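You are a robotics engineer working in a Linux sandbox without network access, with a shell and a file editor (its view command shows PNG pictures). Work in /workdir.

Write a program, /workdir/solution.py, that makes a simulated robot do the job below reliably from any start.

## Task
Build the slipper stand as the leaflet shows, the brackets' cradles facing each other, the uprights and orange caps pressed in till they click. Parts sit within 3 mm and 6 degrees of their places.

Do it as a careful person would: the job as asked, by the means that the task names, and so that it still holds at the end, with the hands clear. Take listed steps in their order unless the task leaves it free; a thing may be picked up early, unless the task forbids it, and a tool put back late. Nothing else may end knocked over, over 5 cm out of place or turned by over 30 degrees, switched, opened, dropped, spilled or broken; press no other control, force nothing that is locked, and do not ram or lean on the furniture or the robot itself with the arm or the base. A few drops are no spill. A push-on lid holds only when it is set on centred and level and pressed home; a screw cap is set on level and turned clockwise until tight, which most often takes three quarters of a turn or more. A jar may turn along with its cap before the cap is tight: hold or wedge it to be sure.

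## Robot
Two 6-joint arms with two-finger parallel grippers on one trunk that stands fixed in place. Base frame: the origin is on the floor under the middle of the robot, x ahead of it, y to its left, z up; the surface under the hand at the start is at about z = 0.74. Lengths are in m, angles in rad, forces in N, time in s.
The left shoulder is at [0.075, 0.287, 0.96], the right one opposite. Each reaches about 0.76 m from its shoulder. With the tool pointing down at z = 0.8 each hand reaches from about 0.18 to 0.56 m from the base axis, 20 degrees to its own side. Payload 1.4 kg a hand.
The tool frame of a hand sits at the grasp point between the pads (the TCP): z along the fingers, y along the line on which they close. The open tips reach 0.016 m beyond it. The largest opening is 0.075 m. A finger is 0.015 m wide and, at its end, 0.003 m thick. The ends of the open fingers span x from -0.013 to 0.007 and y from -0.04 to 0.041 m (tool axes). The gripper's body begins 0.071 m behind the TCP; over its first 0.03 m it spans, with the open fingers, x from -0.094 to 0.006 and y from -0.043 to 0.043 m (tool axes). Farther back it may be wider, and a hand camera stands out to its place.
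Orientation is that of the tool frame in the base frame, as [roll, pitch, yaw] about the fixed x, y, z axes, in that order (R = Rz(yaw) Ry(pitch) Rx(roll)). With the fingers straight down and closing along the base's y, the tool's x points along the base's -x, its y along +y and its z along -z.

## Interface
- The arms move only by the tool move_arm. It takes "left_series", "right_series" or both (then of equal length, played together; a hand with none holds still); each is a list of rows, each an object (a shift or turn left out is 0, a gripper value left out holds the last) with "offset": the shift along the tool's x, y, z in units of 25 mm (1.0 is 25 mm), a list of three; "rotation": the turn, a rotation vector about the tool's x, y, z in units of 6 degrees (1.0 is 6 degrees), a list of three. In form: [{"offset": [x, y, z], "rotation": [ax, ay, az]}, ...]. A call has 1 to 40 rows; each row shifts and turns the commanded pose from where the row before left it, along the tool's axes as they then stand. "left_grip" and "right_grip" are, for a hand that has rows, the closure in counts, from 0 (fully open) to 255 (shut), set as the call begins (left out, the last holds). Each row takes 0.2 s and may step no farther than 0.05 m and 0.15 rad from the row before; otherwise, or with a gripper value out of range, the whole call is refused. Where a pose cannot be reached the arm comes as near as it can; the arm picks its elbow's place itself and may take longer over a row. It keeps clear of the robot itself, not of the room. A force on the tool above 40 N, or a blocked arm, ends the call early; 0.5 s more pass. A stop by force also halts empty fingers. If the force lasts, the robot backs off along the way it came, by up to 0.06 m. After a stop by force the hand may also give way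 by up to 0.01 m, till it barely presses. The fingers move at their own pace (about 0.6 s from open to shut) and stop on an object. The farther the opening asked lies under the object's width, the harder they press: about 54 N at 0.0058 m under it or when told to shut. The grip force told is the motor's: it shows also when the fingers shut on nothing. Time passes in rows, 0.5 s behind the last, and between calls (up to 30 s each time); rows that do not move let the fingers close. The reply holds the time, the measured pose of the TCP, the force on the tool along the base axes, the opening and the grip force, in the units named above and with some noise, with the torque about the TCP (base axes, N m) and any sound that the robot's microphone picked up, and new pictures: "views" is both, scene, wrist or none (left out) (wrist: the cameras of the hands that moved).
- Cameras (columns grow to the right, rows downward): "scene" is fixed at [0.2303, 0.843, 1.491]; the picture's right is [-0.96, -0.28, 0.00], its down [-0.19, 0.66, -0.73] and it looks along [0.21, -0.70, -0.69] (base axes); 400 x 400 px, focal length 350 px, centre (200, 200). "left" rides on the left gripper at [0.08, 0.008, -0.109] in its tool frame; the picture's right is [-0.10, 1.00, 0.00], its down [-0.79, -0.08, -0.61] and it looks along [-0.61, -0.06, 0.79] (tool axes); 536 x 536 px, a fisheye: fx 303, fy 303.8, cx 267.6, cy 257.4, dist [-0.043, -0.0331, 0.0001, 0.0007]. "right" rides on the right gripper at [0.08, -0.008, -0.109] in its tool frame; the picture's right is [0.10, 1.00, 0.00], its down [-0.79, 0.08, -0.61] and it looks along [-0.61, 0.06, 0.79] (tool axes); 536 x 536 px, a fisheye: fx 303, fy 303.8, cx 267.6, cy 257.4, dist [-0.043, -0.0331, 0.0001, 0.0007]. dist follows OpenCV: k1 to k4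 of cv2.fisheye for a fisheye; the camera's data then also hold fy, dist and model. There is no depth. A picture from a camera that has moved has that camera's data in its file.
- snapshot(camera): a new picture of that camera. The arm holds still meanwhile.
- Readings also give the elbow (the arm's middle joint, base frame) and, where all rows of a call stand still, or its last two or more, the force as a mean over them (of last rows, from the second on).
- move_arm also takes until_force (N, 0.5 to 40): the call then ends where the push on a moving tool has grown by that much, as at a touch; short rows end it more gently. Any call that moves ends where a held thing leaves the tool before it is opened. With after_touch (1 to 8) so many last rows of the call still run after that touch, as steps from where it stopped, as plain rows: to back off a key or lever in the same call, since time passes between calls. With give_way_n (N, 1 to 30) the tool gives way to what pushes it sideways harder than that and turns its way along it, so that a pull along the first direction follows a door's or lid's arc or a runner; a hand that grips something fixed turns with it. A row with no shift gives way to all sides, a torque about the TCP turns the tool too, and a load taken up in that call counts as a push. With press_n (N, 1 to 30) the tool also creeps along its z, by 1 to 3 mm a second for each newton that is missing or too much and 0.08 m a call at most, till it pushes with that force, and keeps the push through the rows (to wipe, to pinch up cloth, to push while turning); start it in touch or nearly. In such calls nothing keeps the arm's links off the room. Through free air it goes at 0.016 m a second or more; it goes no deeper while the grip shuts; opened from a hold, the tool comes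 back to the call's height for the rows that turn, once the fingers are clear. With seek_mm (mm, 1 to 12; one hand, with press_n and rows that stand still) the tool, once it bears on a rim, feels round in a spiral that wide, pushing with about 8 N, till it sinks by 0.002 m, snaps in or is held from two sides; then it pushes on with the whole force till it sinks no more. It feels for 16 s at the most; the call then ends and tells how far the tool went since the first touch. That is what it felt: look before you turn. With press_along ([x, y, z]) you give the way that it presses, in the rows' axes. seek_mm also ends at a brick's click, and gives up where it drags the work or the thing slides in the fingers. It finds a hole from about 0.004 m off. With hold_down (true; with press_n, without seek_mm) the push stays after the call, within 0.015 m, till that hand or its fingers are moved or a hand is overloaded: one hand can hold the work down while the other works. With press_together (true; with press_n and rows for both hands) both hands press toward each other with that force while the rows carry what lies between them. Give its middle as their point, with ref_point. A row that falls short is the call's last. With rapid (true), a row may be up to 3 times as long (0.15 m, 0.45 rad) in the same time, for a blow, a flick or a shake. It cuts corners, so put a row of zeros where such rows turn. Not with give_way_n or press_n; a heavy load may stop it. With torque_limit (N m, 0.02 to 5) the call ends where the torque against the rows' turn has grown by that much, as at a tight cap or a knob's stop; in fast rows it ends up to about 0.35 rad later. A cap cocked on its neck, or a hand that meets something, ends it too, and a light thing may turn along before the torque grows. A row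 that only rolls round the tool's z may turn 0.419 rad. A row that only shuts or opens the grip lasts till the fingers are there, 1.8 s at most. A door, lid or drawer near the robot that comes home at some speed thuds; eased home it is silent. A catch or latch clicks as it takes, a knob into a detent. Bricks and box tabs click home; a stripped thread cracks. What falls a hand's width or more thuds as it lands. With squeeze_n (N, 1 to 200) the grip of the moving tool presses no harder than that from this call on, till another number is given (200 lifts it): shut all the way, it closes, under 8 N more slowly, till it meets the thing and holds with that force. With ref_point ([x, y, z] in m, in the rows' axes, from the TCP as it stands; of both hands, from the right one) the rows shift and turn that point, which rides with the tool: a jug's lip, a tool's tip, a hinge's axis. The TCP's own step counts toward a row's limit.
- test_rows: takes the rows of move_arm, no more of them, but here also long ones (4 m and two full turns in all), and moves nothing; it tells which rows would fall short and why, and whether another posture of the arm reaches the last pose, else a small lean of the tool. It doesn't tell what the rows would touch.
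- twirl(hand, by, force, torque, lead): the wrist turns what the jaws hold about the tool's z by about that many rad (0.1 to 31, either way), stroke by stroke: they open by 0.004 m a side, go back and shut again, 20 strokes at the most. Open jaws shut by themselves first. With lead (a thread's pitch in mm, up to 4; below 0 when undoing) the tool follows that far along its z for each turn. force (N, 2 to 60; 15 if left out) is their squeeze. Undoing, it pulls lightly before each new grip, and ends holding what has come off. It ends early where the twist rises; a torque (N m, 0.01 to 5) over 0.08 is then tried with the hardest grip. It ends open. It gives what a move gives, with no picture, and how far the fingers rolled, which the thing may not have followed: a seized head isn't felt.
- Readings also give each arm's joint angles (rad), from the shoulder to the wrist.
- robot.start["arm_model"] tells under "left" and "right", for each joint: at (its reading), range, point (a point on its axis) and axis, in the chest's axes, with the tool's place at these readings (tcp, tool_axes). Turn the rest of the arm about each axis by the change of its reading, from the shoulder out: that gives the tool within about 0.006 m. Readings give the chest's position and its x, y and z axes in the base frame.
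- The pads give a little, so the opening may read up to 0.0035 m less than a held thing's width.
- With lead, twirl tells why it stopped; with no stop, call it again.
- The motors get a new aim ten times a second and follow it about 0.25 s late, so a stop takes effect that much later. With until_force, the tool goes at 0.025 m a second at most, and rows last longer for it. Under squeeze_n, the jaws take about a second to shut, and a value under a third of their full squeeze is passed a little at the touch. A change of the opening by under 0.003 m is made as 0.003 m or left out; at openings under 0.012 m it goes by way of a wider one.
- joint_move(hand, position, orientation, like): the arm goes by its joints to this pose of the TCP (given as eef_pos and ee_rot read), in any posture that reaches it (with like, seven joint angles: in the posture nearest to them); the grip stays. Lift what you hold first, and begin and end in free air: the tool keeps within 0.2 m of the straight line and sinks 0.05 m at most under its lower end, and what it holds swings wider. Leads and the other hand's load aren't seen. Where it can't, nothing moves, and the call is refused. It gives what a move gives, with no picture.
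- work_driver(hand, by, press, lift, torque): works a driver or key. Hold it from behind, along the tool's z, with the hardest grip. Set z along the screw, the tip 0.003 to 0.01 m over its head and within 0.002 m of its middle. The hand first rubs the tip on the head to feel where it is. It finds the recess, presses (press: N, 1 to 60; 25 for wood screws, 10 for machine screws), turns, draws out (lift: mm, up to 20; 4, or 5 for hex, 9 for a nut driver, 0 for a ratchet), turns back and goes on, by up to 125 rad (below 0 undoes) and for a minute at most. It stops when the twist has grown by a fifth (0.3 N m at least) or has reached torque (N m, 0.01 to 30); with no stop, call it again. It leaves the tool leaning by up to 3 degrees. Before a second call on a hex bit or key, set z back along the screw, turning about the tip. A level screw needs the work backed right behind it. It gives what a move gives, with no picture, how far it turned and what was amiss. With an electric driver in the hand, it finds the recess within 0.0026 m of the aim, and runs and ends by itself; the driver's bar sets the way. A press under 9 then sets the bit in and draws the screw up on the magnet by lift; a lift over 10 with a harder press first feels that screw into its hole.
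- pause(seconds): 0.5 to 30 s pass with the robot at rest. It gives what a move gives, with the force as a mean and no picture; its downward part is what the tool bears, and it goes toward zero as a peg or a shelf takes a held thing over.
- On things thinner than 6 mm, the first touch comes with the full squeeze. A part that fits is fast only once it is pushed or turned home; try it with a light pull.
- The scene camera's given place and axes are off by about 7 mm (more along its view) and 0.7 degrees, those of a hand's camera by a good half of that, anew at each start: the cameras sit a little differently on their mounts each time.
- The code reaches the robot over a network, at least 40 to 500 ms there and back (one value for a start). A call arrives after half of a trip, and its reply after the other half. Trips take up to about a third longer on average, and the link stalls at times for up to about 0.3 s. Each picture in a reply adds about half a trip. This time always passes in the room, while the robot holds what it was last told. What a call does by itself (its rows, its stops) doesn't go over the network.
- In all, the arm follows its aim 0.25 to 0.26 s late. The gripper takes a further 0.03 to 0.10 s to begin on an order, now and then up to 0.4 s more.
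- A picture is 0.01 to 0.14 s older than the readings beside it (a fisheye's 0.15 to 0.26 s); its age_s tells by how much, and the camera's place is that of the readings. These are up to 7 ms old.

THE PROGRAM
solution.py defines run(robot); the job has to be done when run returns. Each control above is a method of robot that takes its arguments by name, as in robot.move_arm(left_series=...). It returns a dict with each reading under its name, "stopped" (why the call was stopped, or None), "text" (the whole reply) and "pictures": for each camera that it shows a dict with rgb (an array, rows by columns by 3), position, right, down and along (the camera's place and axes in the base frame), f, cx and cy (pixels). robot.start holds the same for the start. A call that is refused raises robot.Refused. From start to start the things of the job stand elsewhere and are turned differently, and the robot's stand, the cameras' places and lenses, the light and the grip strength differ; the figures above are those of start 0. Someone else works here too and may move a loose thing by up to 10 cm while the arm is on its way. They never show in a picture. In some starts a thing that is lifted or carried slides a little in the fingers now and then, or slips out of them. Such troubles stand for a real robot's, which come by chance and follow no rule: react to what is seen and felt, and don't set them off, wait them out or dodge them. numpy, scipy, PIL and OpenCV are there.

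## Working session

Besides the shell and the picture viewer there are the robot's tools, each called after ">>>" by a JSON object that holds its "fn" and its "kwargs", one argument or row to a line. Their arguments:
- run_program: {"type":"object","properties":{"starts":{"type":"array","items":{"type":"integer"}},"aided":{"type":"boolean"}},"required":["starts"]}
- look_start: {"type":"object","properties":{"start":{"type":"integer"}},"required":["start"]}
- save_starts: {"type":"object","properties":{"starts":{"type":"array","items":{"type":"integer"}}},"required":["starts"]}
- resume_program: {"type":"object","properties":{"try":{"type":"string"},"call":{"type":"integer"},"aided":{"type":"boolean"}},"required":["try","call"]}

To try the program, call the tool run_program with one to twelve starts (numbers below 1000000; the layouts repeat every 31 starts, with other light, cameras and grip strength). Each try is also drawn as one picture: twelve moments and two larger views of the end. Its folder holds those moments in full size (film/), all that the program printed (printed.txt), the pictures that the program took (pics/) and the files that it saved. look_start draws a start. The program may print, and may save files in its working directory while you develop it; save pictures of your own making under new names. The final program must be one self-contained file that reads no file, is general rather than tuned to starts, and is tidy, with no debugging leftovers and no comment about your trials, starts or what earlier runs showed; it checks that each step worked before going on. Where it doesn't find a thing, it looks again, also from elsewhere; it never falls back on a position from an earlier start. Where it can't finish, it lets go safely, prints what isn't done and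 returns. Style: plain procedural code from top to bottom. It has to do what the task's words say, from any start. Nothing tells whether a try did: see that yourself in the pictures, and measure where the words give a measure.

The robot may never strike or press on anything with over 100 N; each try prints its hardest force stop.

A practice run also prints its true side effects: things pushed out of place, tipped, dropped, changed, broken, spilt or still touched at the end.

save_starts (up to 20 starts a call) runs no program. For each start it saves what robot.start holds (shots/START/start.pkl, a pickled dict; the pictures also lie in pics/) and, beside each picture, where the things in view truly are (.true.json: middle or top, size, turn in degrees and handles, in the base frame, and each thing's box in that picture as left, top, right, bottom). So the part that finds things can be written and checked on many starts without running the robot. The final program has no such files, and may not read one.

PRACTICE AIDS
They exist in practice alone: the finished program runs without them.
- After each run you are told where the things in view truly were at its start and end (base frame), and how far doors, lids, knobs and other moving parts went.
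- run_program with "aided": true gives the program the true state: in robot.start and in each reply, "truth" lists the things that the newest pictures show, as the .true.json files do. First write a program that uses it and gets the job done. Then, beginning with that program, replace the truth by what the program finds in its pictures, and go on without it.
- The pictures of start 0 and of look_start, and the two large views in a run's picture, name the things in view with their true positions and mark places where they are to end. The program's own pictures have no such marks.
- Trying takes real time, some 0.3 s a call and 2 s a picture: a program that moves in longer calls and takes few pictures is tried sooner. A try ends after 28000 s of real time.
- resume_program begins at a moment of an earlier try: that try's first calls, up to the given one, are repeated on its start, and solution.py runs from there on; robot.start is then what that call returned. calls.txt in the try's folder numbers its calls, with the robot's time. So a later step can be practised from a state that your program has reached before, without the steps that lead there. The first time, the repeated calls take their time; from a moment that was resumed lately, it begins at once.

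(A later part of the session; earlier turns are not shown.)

```bash
cd /workdir && ls && wc -l src/*.py dev/*.py && cat runs/007_start1/printed.txt | head -300
```

```text
__pycache__
build
dev
layouts.txt
pics
runs
shots
solution.py
src
start0
v
   56 src/1_base.py
   89 src/2_shapes.py
  184 src/3_sight.py
  222 src/4_arm.py
  103 src/5_look.py
  199 src/6_plan.py
   67 dev/ba.py
   50 dev/dbg.py
   14 dev/e1.py
   10 dev/e2.py
   46 dev/e3.py
   42 dev/explore_lib.py
   67 dev/fit.py
   36 dev/kin.py
   42 dev/model.py
   19 dev/mont.py
   18 dev/t1.py
   31 dev/t2.py
   19 dev/t3.py
   27 dev/t4.py
   29 dev/t5.py
   23 dev/t5b.py
   14 dev/t6.py
   11 dev/t7.py
   24 dev/t8.py
   19 dev/t9.py
    9 dev/u1.py
    9 dev/u2.py
   17 dev/u3.py
   12 dev/u4.py
   22 dev/util.py
  108 dev/vis.py
  107 dev/x1.py
   11 dev/zoom.py
 1756 total
[0 0s] look left True 287 0.83 jump [-2.5 -4.3 -0.3 -0.3  2.8  0.8]
[0 0s] look right True 282 0.55 jump [ -2.4  -1.2 -12.2  -0.1  -1.7  -0.6]
[2 9s] travel True
[3 9s] look left True 264 0.72 jump [-0.7 -1.5  0.7 -0.3 -0.2 -0.1]
[3 9s] mount 116.0 [ 0.8 -0.8 -4.1 -0.3 -0.4 -1.7]
[4 13s] travel True
[5 13s] look left True 345 0.81 jump [ 0.9  1.2  1.  -0.2 -0.2 -0.1]
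[5 13s] mount 120.0 [ 0.8 -0.7 -4.2  0.2 -0.3 -2. ]
[5 13s] errors [ -1.6   1.8   1.4   4.5 -12.7   3.6   3.8   4.8  -7.  -30.    6.8  19.4   0.8  -0.7  -4.2   0.2  -0.3  -2.   -0.    0.7   0.7   0.9  -0.6  -1. ] lag [[ -6.  -25.  -18.  -21.2 -16.  -11.1]
 [  7.   22.8  15.4  22.   18.3  11. ]]
[7 22s] travel True
[8 22s] look right True 306 0.49 jump [ 0.2  0.5  0.7  0.3 -0.5  0.2]
[8 22s] mount 114.0 [-0.2  1.8 -2.1 -3.3 -0.3 -2.1]
[9 25s] travel True
[10 25s] look right True 325 0.47 jump [-3.2  2.3  3.1  0.8 -0.2 -0.1]
[10 25s] mount 103.0 [-0.4  1.8 -2.2 -4.2  0.5 -2.5]
[10 25s] errors [ 13.    1.9   7.   -9.7   1.1  -2.3  -9.6  -2.7   0.8  38.9 -16.4 -17.2  -0.4   1.8  -2.2  -4.2   0.5  -2.5  -0.5   1.6   0.9   0.5   0.2   0.1] lag [[ -9.4 -19.8 -18.  -18.9 -16.  -13.4]
 [  7.4  22.3  14.4  22.   15.   12.8]]
[10 25s] CHECKPOINT up
[10 25s] choose 1.6 1.6 0.1s [   0.2    1.   -12.2  105.2 -125.4   18.5]
[11 32s] travel True [ 1.1 -0.7 -1.3 -0.1 -0.2  0.1]
[12 32s] look right True 284 0.75 jump [-0.3 -0.7  9.1 -1.1  1.4 -0.7]
[12 32s] refit tube  34 0.74 [-2.4 -0.2  0.   0.  -0.  -0. ] +- [0.4 0.5 0.3 0.3 0.3 0. ]
[13 34s] glide [-0.8  0.3 -2.1 -0.2  0.3 -0.1]
[14 34s] look right True 293 0.76 jump [-0.5 -0.5 -0.4  0.1 -0.1 -0.2]
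[14 34s] refit tube  52 0.75 [-0.5  0.3  0.  -0.  -0.  -0. ] +- [0.3 0.5 0.3 0.3 0.3 0. ]
[15 35s]   nudge [ -2.3  -2.7 -14.4   0.1   0.3  -0.3] daim [ -7  27   9 -20 -36   0] dq [ -9  33   8 -15  -2  -4] F [-0.2  0.2  1.2]
[16 36s]   nudge [ 1.6  1.6  0.2  0.3 -1.3 -0. ] daim [ 0  0  0 -8 -4  0] dq [ -2   0   0 -10  -6   1] F [ 0.9 -0.3  0.6]
[17 37s]   nudge [-0.4 -0.4 -6.7 -0.2 -0.8  0.2] daim [ -1  12   5 -15  -1  16] dq [-1 12  0 -9 -2  2] F [-0.8  0.5  2.4]
[17 37s] at grasp [-0.3 -0.4 -1.5 -0.2 -1.   0.4]
[18 38s] closed 0.0119 [-0.7 -0.2 -0.8 -0.2 -0.7  0.7] [-0.5  1.8  5.9]
[19 41s] lifted 0.0119 [-0.2  0.5 -3.4]
[20 41s] look right True 286 0.77 jump [-1.4 -0.5  1.7 -0.   0.2 -0.2]
[20 41s] refit tube held 79 0.90 [ 1.8  0.2 -0.8  0.3 -0.6  0.2] +- [0.9 0.3 0.7 0.3 0.6 0.7]
[21 44s] travel True [ 1.5  1.4  0.3  0.4 -0.3  0.3] 0.0119
[22 44s] look right True 397 0.66 jump [-3.3  5.9  2.5  1.5  1.2 -0.1]
[22 44s] refit tube held 73 0.86 [ 0.6  0.  -0.1 -0.   0.1  0. ] +- [0.9 0.3 0.7 0.3 0.6 0.7]
[23 46s]   nudge [-3.5  8.8 -6.5  2.   1.   0.2] daim [ 11  11   0 -47 -24   0] dq [  9   3   6 -14 -21  -1] F [ 0.  -1.   1.1]
[24 46s]   nudge [ 1.2  2.8 -1.8  1.1  0.2 -0. ] daim [  0   1   0 -11  -5   0] dq [  0   3   4 -12  -7  -1] F [0.6 1.2 1.4]
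[25 47s]   nudge [1.5 0.6 1.4 0.6 0.1 0. ] daim [  0 -49   0  -3  33   0] dq [ 0 -1 -3 -3  2  1] F [ 1.6  1.8 -1. ]
[26 47s] look right True 384 0.69 jump [ 0.3  0.4  1.  -0.  -0.2  0. ]
[26 47s] refit tube held 79 0.82 [-0.1  0.1 -0.5 -0.1 -0.4 -0. ] +- [0.8 0.3 0.6 0.3 0.4 0.7]
[27 48s]   nudge [ 0.2 -1.8 -4.7 -0.1  0.1  0.1] daim [-18  59   5  -8   0   0] dq [ -7  -1  15 -15  -1  -3] F [ 0.  -0.8  1.9]
[28 49s]   nudge [-0.2  0.8 -1.4 -0.2  0.   0.4] daim [13  3  0 -3  0  0] dq [ 5 10 -1 -4  0  1] F [0.1 0.3 0.6]
[29 50s]   nudge [ 1.1 -0.6  2.2  0.1 -0.2  0.1] daim [  0 -52 -29  28   7   0] dq [ 0 -3 -2  4  2  1] F [-0.3  0.2 -1.9]
[30 51s]   nudge [ 0.8 -0.3  0.3  0.1 -0.   0.2] daim [ 0  0 -1  0  3  0] dq [ 0  0 -1  0  3  0] F [-0.6 -1.3 -1.5]
[31 52s]   nudge [ 0.3 -0.1 -3.9  0.2  0.1  0.1] daim [  0  55   0 -33   0   0] dq [ 0  2  1 -8  2  0] F [-1.7 -1.9  1.4]
[31 52s] depth -1.5 [-1.  -0.8 -1.5  0.1  0.3  0.1]
[32 53s]   nudge [-1.  -0.8 -5.   0.1  0.3  0.1] daim [  0  13   0  -4 -32   0] dq [ 1  4 -2 -2 -1  1] F [-2.4 -3.3  2.4]
[32 53s] depth -0.5 [-1.1 -1.7 -0.5  0.   0.3  0.1]
[33 54s]   nudge [-1.1 -1.7 -5.   0.   0.3  0.1] daim [-13   9  32  -7  -4   0] dq [-6  1  2 -1  1  0] F [-1.  -0.1  6.2]
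[33 54s] depth 0.0 [-2.   0.5  0.   0.1  0.3  0.4]
[34 55s]   nudge [-2.   0.5 -5.   0.1  0.3  0.4] daim [ 0  9  4 -8 -9  0] dq [ 0  1  0 -2 -1  0] F [-1.7  1.6  8. ]
[34 55s] depth 0.5 [-2.1 -0.   0.5  0.   0.3  0.4]
[35 55s]   nudge [-2.1 -0.  -5.   0.   0.3  0.4] daim [ 0  9  5 -7 -7  0] dq [ 1 -1  3 -4 -1 -1] F [-1.8  1.  10. ]
[35 55s] depth 1.0 [-1.9 -0.6  1.  -0.1  0.3  0.3]
[36 55s] look right True 382 0.75 jump [-0.1 -0.7 -0.8 -0.2  0.  -0.1]
[36 55s] refit tube held 76 0.86 [-0.   0.1 -0.2 -0.1 -0.2 -0. ] +- [0.8 0.2 0.7 0.3 0.4 0.7]
[37 57s] relaxed [-1.1 -1.4  0.4]
[39 60s] TEXT move_arm heard: thud, thud
[40 60s] look right True 409 0.77 jump [-1.5  0.5  2.6  0.2 -0.1  0. ]
[40 60s] refit tube  30 0.10 [ 0.9  0.2 -0.5 -0.1  0.3  0. ] +- [1.2 1.4 3.7 0.9 0.9 0.5]
[40 60s] tube at [ -63.2 -147.8  121.1    0.3   -0.3   19.6] [(array([-268., -190., -700.]), -12.0, 90), (array([  35., -405.,   75.]), -90.0, 0), (array([ 115., -345.,   75.]), -90.0, 0), (array([ 115., -405.,   75.]), -90.0, 0)]
[40 60s] CHECKPOINT t0
[40 60s] choose 1.6 1.6 0.1s [ -0.8   2.2   1.9  77.3 110.4 -36. ]
[44 86s] travel True [-0.3 -2.4  2.7 -0.5 -0.2 -0.3]
[45 86s] look left True 355 0.90 jump [ 0.7 -1.6  0.9 -0.2 -0.1 -0.1]
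[45 86s] refit tube  103 0.21 [ 1.   1.3 -0.  -0.   0.   0. ] +- [1.3 1.8 0.3 0.3 0.3 0. ]
[46 88s] glide [ 0.7 -0.1  0.8  0.1 -0.2  0.1]
[47 88s] look left True 351 0.88 jump [ 0.5 -0.3  0.2 -0.1 -0.1  0. ]
[47 88s] refit tube  98 0.23 [ 0.9  1.  -0.  -0.   0.   0. ] +- [1.6 2.2 0.3 0.3 0.3 0. ]
[48 89s]   nudge [ 5.4 -4.8 -9.8 -0.1 -0.3  0.2] daim [ 14  36 -10 -29 -32   0] dq [  6  40 -15 -22  -4  -1] F [-2.9  2.7  0.2]
[49 90s]   nudge [-1.2 -2.2 -0.2 -0.3 -0.3 -0.4] daim [-12   2  -1  -4   0   0] dq [ -4   0   2 -15   1   0] F [-2.   2.3  0.6]
[50 90s]   nudge [-1.1  1.  -2.2  0.3  0.2 -0.1] daim [ 0  4 38 40  0  0] dq [-1  3  1  2 -1  2] F [0.9 0.3 1.8]
[51 91s]   nudge [ 1.8 -1.9 -7.6  0.   0.1 -0. ] daim [  0  22   0 -61   0   0] dq [-1 25  1 -8 -2 -2] F [-0.5  0.8  2.7]
[52 92s]   nudge [ 2.3 -2.3  2.9 -0.7 -0.5 -0.1] daim [  0 -39   0 -16   0  19] dq [  3  -1   1 -21   5   3] F [ 1.9 -1.6 -0.3]
[52 92s] at grasp [-0.4  0.4 -0.5  0.3  0.2  0.1]
[53 94s] closed 0.0 [-0.6  0.9 -1.3  0.4  0.4 -0.1] [ 1.1 -2.1 -1.2]
[54 96s] lifted 0.0 [-0.1 -0.2 -1.6]
[55 96s] look left True 375 0.91 jump [ 1.5  1.1  0.8  0.1 -0.3  0.2]
[55 96s] refit tube held 71 0.14 [-0.2  0.   0.  -0.1 -0.4  0.1] +- [1.2 0.4 1.5 0.6 1.6 0.6]
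[56 100s] travel True [-2.3 -2.5 -2.  -0.2  0.3 -0.2] 0.0
[57 100s] look left True 189 0.76 jump [ 0.1  1.1  0.4  0.1 -0.1 -0. ]
[57 100s] refit tube held 76 0.13 [ 0.2  0.   0.1 -0.   0.2  0. ] +- [1.1 0.3 1.5 0.6 1.5 0.6]
[58 102s]   nudge [ -1.3  -1.5 -10.7  -0.1   0.1  -0.2] daim [ -6  21   3 -12   2   0] dq [ -1  21   2 -10   3   0] F [0.2 0.1 2. ]
[59 102s] look left True 194 0.74 jump [-0.3 -0.  -0.8 -0.   0.1 -0.1]
[59 102s] refit tube held 74 0.20 [-0.1 -0.  -0.   0.  -0.2 -0. ] +- [1.1 0.3 1.5 0.6 1.5 0.6]
[60 103s]   nudge [ 0.1 -1.  -8.  -0.1 -0.5 -0.1] daim [ -2  18   5 -18   1   0] dq [ -1  22  -3 -13   1  -1] F [-0.3  0.9  1.6]
[61 104s]   nudge [-0.9 -0.1 -0.5 -0.1 -0.9 -0. ] daim [ 0  0  3 -1  0  0] dq [ 0  1  1 -2  2  0] F [1.  0.3 1.4]
[62 104s]   nudge [-0.8  0.2 -0.1 -0.1 -0.9  0. ] daim [  0 -45   1  54   0   4] dq [-2 -1  7 -1 -1  0] F [ 3.2 -0.1 -0.7]
[63 105s]   nudge [ 1.6  0.5  1.8 -0.2 -1.1  0.1] daim [ 13  -3   2 -52 -34   0] dq [ 6  0  0 -1 -3  1] F [ 2.  -1.2  0. ]
[64 106s]   nudge [ 0.4 -3.1  1.4 -0.3 -1.  -0.3] daim [-13  -3   3  -6   0   0] dq [-6 -1  3 -7 -1 -1] F [ 3.2  0.  -0.6]
[65 107s]   nudge [ 0.2 -0.4 -3.1 -0.3 -0.7 -0.1] daim [ -1  47  14 -22   0   0] dq [ -2   1  13 -17  -1   1] F [ 0.4 -0.5  1.7]
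[65 107s] depth 0.3 [ 0.7 -0.1  0.3 -0.3 -0.5 -0. ]
[66 108s]   nudge [ 0.7 -0.1 -4.7 -0.3 -0.5 -0. ] daim [  0  12   2 -14   0   0] dq [  2   8   2 -15   3   1] F [-0.3 -0.2  1.9]
[66 108s] depth 2.4 [-1.1 -0.2  2.4 -0.2 -0.2  0.1]
[67 109s]   nudge [-1.1 -0.2 -5.  -0.2 -0.2  0.1] daim [-1  9  4 -8  0  0] dq [  0   9  10 -17   0   0] F [-0.2  0.1  3. ]
[67 109s] depth 7.8 [-0.  -0.3  7.8 -0.2 -0.3  0.1]
[68 109s]   nudge [-0.  -0.3 -5.  -0.2 -0.3  0.1] daim [  0  12   3 -11   0   0] dq [-1 14  2 -7 -3 -1] F [-1.4  0.5  1.5]
[68 109s] depth 14.5 [ 1.6 -0.6 14.5 -0.4 -0.9 -0. ]
[69 110s]   nudge [ 1.6 -0.6 -2.5 -0.4 -0.9 -0. ] daim [  0   8   2 -14   0   0] dq [ 0  7  0 -9  0  0] F [-0.8  0.4  1.3]
[69 110s] depth 16.6 [ 0.4 -0.4 16.6 -0.4 -0.8 -0. ]
[70 111s]   nudge [ 0.4 -0.4 -4.4 -0.4 -0.8 -0. ] daim [  0  11   3 -14   0   0] dq [  0   8   0 -13   1   0] F [0.5 0.  2.3]
[70 111s] depth 18.4 [-1.5  0.1 18.4 -0.3 -0.5  0. ]
[71 112s]   nudge [-1.5  0.1 -5.  -0.3 -0.5  0. ] daim [ 0  9  6 -9  0  0] dq [  0   9  13 -23  -1   0] F [-0.1  0.4  1.8]
[71 112s] depth 23.5 [-0.9 -0.3 23.5 -0.3 -0.4 -0. ]
[72 113s]   nudge [-0.9 -0.3 -5.  -0.3 -0.4 -0. ] daim [  0  10   7 -15   0   0] dq [  0  11   7 -13   2   3] F [0.4 1.1 2.1]
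[72 113s] depth 29.2 [ 0.6 -0.6 29.2 -0.4 -0.6  0.2]
[73 114s] push 6 [33.6 -7.1 62.5 -1.5 -7.1  0.2] [ 0.2 -0.9  1.6]
[74 115s] push 10 [40.1 -9.2 68.8 -1.7 -8.3  0.2] [-2.3  0.7 16.7]
[75 116s] push 14 [40.6 -9.9 69.7 -1.8 -8.2 -0. ] [-6.6  0.4 21.8]
[76 118s] push 18 [ 43.3 -10.6  72.1  -1.8  -8.4  -0. ] [-6.7  0.9 25.7]
[77 118s] push 22 [ 47.8 -11.1  78.   -1.9  -8.9   0. ] [-7.6  1.3 28.9]
[78 120s] push 26 [ 47.5 -11.3  78.8  -1.8  -8.3   0. ] [-10.9   1.4  35.5]
[79 121s] TEXT move_arm stops so far: 1, the hardest at 45 N / stopped in row 2 (left hand): the force on the tool passed its limit at 45 N (the readings are from after the stop); the commanded pose is now the measured one
[79 121s] push 30 [35.8 -8.4 68.8 -1.1 -5.5  0.1] [-1.4  1.5  3.4]
[80 121s] look left True 334 0.58 jump [ 0.5  1.9  0.   0.1 -0.1  0.1]
[80 121s] refit tube held 29 0.24 [ 0.  -0.1 -0.1  0.1  0.  -0.1] +- [2.  0.3 2.  0.7 2.  0.7]
[81 123s] TEXT move_arm stops so far: 1, the hardest at 45 N
[81 123s] relaxed [ 1.3  0.8 -1. ]
[82 124s] TEXT move_arm stops so far: 1, the hardest at 45 N
[83 127s] TEXT move_arm stops so far: 1, the hardest at 45 N
[84 127s] look left False 0 0.00 jump [ 0.  0.  0.  0. -0.  0.]
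[84 127s] refit tube  0 0.00 [0. 0. 0. 0. 0. 0.] +- [2.  2.  4.  1.  1.  0.5]
[84 127s] tube at [ 95.4 155.4  52.9   3.9   4.5  59.8] [(array([-268., -190., -700.]), -12.0, 90), (array([  35., -405.,   75.]), -90.0, 0), (array([ 115., -345.,   75.]), -90.0, 0), (array([ 115., -405.,   75.]), -90.0, 0)]
[84 127s] CHECKPOINT t1
[84 127s] choose 1.7 1.7 0.1s [ -1.9   0.3  17.3  12.2 139.6  -4.4]
[85 134s] TEXT move_arm stops so far: 1, the hardest at 45 N
[86 142s] TEXT move_arm stops so far: 1, the hardest at 45 N
[86 142s] travel True [ 7.   4.1 -0.2  0.9 -0.3  0.1]
[87 142s] look right True 200 0.61 jump [ 3.3 -0.7  4.3 -0.1 -0.8  0. ]
[87 142s] refit tube  64 0.73 [-0.1 -1.5  0.   0.2 -0.  -0. ] +- [2.6 0.5 0.3 0.3 0.3 0. ]
[88 144s] TEXT move_arm stops so far: 1, the hardest at 45 N
[88 144s] glide [ 2.6  2.4 -1.3  0.5 -0.5  0.1]
[89 144s] look right True 196 0.67 jump [ 0.3 -0.2  1.  -0.  -0.2 -0. ]
[89 144s] refit tube  75 0.77 [-0.1 -0.1  0.   0.2 -0.  -0. ] +- [2.8 0.5 0.3 0.2 0.3 0. ]
[90 145s] TEXT move_arm stops so far: 1, the hardest at 45 N
[90 145s]   nudge [  6.7   1.7 -12.1   0.7  -0.6   0.1] daim [ 10  44  -6 -37  -7   4] dq [  2  40   0 -38 -12   1] F [-2.3  0.3  0.6]
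[91 146s] TEXT move_arm stops so far: 1, the hardest at 45 N
[91 146s]   nudge [ 2.2 -0.7 -2.2  0.1 -0.6 -0.4] daim [  0  10  -2 -11   0 -44] dq [  1  12   1 -22  -2 -11] F [-3.5  0.9  1.6]
[92 147s] TEXT move_arm stops so far: 1, the hardest at 45 N
[92 147s]   nudge [ 1.7 -1.3 -7.8  0.5 -0.1 -1.1] daim [-14  26  -2 -19   0  24] dq [ -8  26  -6 -11  -1  -2] F [-3.6  1.2  0.6]
[93 148s] TEXT move_arm stops so far: 1, the hardest at 45 N
[93 148s]   nudge [ 0.3  1.7 -1.4  0.5 -0.6 -0.8] daim [ 9  4  0 -3 -4  5] dq [ 1  3  1 -8 -1  1] F [-3.7  0.2  0.4]
[94 149s] TEXT move_arm stops so far: 1, the hardest at 45 N
[94 149s]   nudge [-1.   1.1 -1.2  0.4 -0.3 -0.8] daim [ 1  2  0 47 -2  5] dq [0 0 0 2 0 1] F [-3.7  0.7  1. ]
[95 150s] TEXT move_arm stops so far: 1, the hardest at 45 N
[95 150s]   nudge [-0.6  0.9 -0.9  0.4 -0.4 -0.8] daim [ 1  2  0  0 -2  5] dq [ 1  1  0  2 -2  7] F [-3.5  0.7  0.4]
[95 150s] at grasp [-0.3 -0.1 -0.4  0.  -0.5 -0.6]
[96 151s] TEXT move_arm stops so far: 1, the hardest at 45 N
[96 151s] closed 0.0119 [ 0.  -0.8  0.1 -0.1 -0.6 -0.7] [-2.9  0.1 -0.4]
[97 154s] TEXT move_arm stops so far: 1, the hardest at 45 N
[97 154s] lifted 0.0119 [ 0.2 -0.1 -3.5]
[98 154s] look right True 199 0.60 jump [ 1.1  0.7  1.8  0.2 -0.3  0.1]
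[98 154s] refit tube held 74 0.34 [-0.   0.2 -0.  -0.4 -0.   0.3] +- [1.5 0.3 1.5 0.5 2.  0.6]
[99 160s] TEXT move_arm stops so far: 1, the hardest at 45 N
[99 160s] travel True [ 2.5  3.8  0.8  0.4  0.1 -0.2] 0.0119
[100 160s] look right True 275 0.70 jump [-0.9  3.6  2.   0.4 -0.1  0.5]
[100 160s] refit tube held 96 0.42 [-0.1  0.2 -0.2 -0.4 -0.3  0.3] +- [1.3 0.3 1.4 0.5 1.3 0.6]
[101 161s] TEXT move_arm stops so far: 1, the hardest at 45 N
[101 161s]   nudge [ 1.5  7.7 -6.8  0.8 -0.   0.2] daim [  8  18   0 -65  -9  25] dq [  8  24 -11 -14  -8   2] F [-3.7 -1.8 -1. ]
[102 161s] look right True 285 0.70 jump [ 1.1  0.4  2.3  0.2 -0.3 -0. ]
[102 161s] refit tube held 97 0.49 [-0.2  0.2 -0.2 -0.5 -0.4  0.3] +- [1.3 0.3 1.4 0.5 1.2 0.6]
[103 162s] TEXT move_arm stops so far: 1, the hardest at 45 N
[103 162s]   nudge [-0.4 -0.2 -5.2  0.5 -0.2 -0.5] daim [ 0 11  0 -5 39  4] dq [  0  -1   4 -16   8  -1] F [-3.2 -1.   0.1]
[104 163s] TEXT move_arm stops so far: 1, the hardest at 45 N
[104 163s]   nudge [-4.6  0.  -6.3  0.6  0.7 -0.2] daim [  0   6  67   0 -30   6] dq [  1   4  34 -12  -3   5] F [-0.3 -0.7  4.6]
[105 164s] TEXT move_arm stops so far: 1, the hardest at 45 N
[105 164s]   nudge [ 5.2  2.   6.3  0.8 -0.8 -0.2] daim [-15 -67 -36  27  -3   3] dq [-6 -3 -5  5 -1  3] F [ 1.2  0.7 -2. ]
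[106 164s] TEXT move_arm stops so far: 1, the hardest at 45 N
[106 164s]   nudge [ 3.4  4.   3.5  0.6 -0.8  0.2] daim [ 11  -2  -4 -48  -4   1] dq [  5  -1   2 -10  -1   3] F [ 1.1 -0.8 -2.1]
[107 165s] TEXT move_arm stops so far: 1, the hardest at 45 N
[107 165s]   nudge [ 2.2  0.3  2.4  0.3 -0.3  0.1] daim [ 0 -2 -2 -3 42  0] dq [ 0 -1 -2 -5  6  2] F [ 0.5  0.1 -2.1]
[108 166s] TEXT move_arm stops so far: 1, the hardest at 45 N
[108 166s]   nudge [-0.4  0.4 -3.1  0.3  0.1  0.3] daim [ 0 56 65 -7  0  3] dq [  0   4  24 -30   4   0] F [ 1.6 -1.   2.2]
[108 166s] depth 4.6 [-0.2  1.2  4.6  0.3  0.4  0.5]
[109 167s] TEXT move_arm stops so far: 1, the hardest at 45 N
[109 167s]   nudge [-0.2  1.2 -0.4  0.3  0.4  0.5] daim [  0   1   0 -29 -29   1] dq [ 0  1  5 -8 -3  2] F [-0.7 -1.3  2.9]
[109 167s] depth 5.9 [-0.1  0.2  5.9  0.1  0.4  0.4]
[110 168s] TEXT move_arm stops so far: 1, the hardest at 45 N
[110 168s]   nudge [-0.1  0.2 -3.1  0.1  0.4  0.4] daim [  0   7   0 -11  -1   0] dq [ 1  1  0 -2  2  2] F [-0.1 -0.9  1.8]
[110 168s] depth 6.0 [-0.5 -0.1  6.   0.1  0.4  0.5]
[111 169s] TEXT move_arm stops so far: 1, the hardest at 45 N
[111 169s]   nudge [-0.5 -0.1 -5.   0.1  0.4  0.5] daim [ 0 10 29 -6 -1  0] dq [  0   4  25 -28  -1  -1] F [ 0.4 -0.2  2. ]
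[111 169s] depth 13.2 [ 1.4  0.4 13.2  0.1  0.4  0.5]
[112 170s] TEXT move_arm stops so far: 1, the hardest at 45 N
[112 170s]   nudge [ 1.4  0.4 -3.8  0.1  0.4  0.5] daim [  0  10   0 -29   0   0] dq [  0  13   2 -11   0   0] F [ 0.1 -0.2  1. ]
[112 170s] depth 19.1 [ 1.2  0.4 19.1  0.1  0.2  0.5]
[113 171s] TEXT move_arm stops so far: 1, the hardest at 45 N
[113 171s]   nudge [ 1.2  0.4 -1.9  0.1  0.2  0.5] daim [ 0  5  0 -7  0  0] dq [ 0  4  0 -5  0  0] F [-0.3  0.4  1.5]
[113 171s] depth 20.8 [ 0.7 -0.1 20.8  0.1  0.2  0.5]
[114 172s] TEXT move_arm stops so far: 1, the hardest at 45 N
[114 172s]   nudge [ 0.7 -0.1 -4.2  0.1  0.2  0.5] daim [ 0 10  0 -8 38  0] dq [ 0  1  1 -4  5  1] F [-1.6 -1.2  4.8]
[114 172s] depth 21.2 [-0.5  0.7 21.2  0.3  0.4  0.7]
[115 172s] TEXT move_arm stops so far: 1, the hardest at 45 N
[115 172s]   nudge [-0.5  0.7 -5.   0.3  0.4  0.7] daim [  0  11  28  -7 -32   0] dq [  0   1   6 -14  -1   4] F [-2.  -0.9  9.8]
[115 172s] depth 21.9 [-1.8 -0.6 21.9 -0.1  0.7  0.8]
[116 174s] TEXT move_arm stops so far: 1, the hardest at 45 N
[116 174s] push 6 [-2.5  0.3 23.2 -0.2  1.1  1.1] [ 0.6 -0.7 12.9]
[117 175s] TEXT move_arm stops so far: 1, the hardest at 45 N
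[117 175s] push 10 [-3.1  1.3 24.4 -0.4  1.6  1.5] [-0.2 -1.4 19. ]
[118 176s] TEXT move_arm heard: snap / stops so far: 1, the hardest at 45 N
[118 176s] push 14 [-1.   2.2 28.9 -0.3  1.6  1.7] [-3.2 -0.7 21.2]
[119 177s] TEXT move_arm stops so far: 1, the hardest at 45 N
[119 177s] push 18 [ 0.6  2.2 32.2 -0.5  1.8  1.8] [-4.7  0.2 24.7]
[120 178s] TEXT move_arm stops so far: 1, the hardest at 45 N
[120 178s] push 22 [-0.5  1.9 37.  -1.   2.6  2. ] [-4.  -0.1 28.8]
[121 179s] TEXT move_arm stops so far: 1, the hardest at 45 N
[121 179s] push 26 [-5.9  0.  38.7 -1.9  4.   2.6] [-4.  -3.1 33.3]
[122 180s] TEXT move_arm stops so far: 2, the hardest at 45 N / stopped in row 2 (right hand): the arm was blocked; the commanded pose is now the measured one
[122 180s] push 30 [-22.5  -7.4  23.6  -4.9   8.4   3.9] [-1.6 -0.7  2.7]
[123 180s] look right False 255 0.28 jump [0. 0. 0. 0. 0. 0.]
[123 180s] refit tube held 82 0.26 [-0.1  0.1  0.  -0.4  0.1  0.3] +- [2.  0.2 2.  0.5 2.  0.6]
[124 182s] TEXT move_arm stops so far: 2, the hardest at 45 N
[124 182s] relaxed [ 4.3  1.8 -1.3]
[125 184s] TEXT move_arm heard: thud / stops so far: 2, the hardest at 45 N
[126 187s] TEXT move_arm stops so far: 2, the hardest at 45 N
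[127 187s] look right False 0 0.00 jump [ 0.  0.  0. -0.  0. -0.]
[127 187s] refit tube  0 0.00 [0. 0. 0. 0. 0. 0.] +- [2.  2.  4.  1.  1.  0.5]
[127 187s] tube at [ 137.9 -147.3  100.8    2.   -10.3   36.2] [(array([-268., -190., -700.]), -12.0, 90), (array([ 214., -109.,   89.]), -59.0, 4), (array([ 115., -345.,   75.]), -90.0, 0), (array([ 115., -405.,   75.]), -90.0, 0)]
[127 187s] CHECKPOINT t2
```

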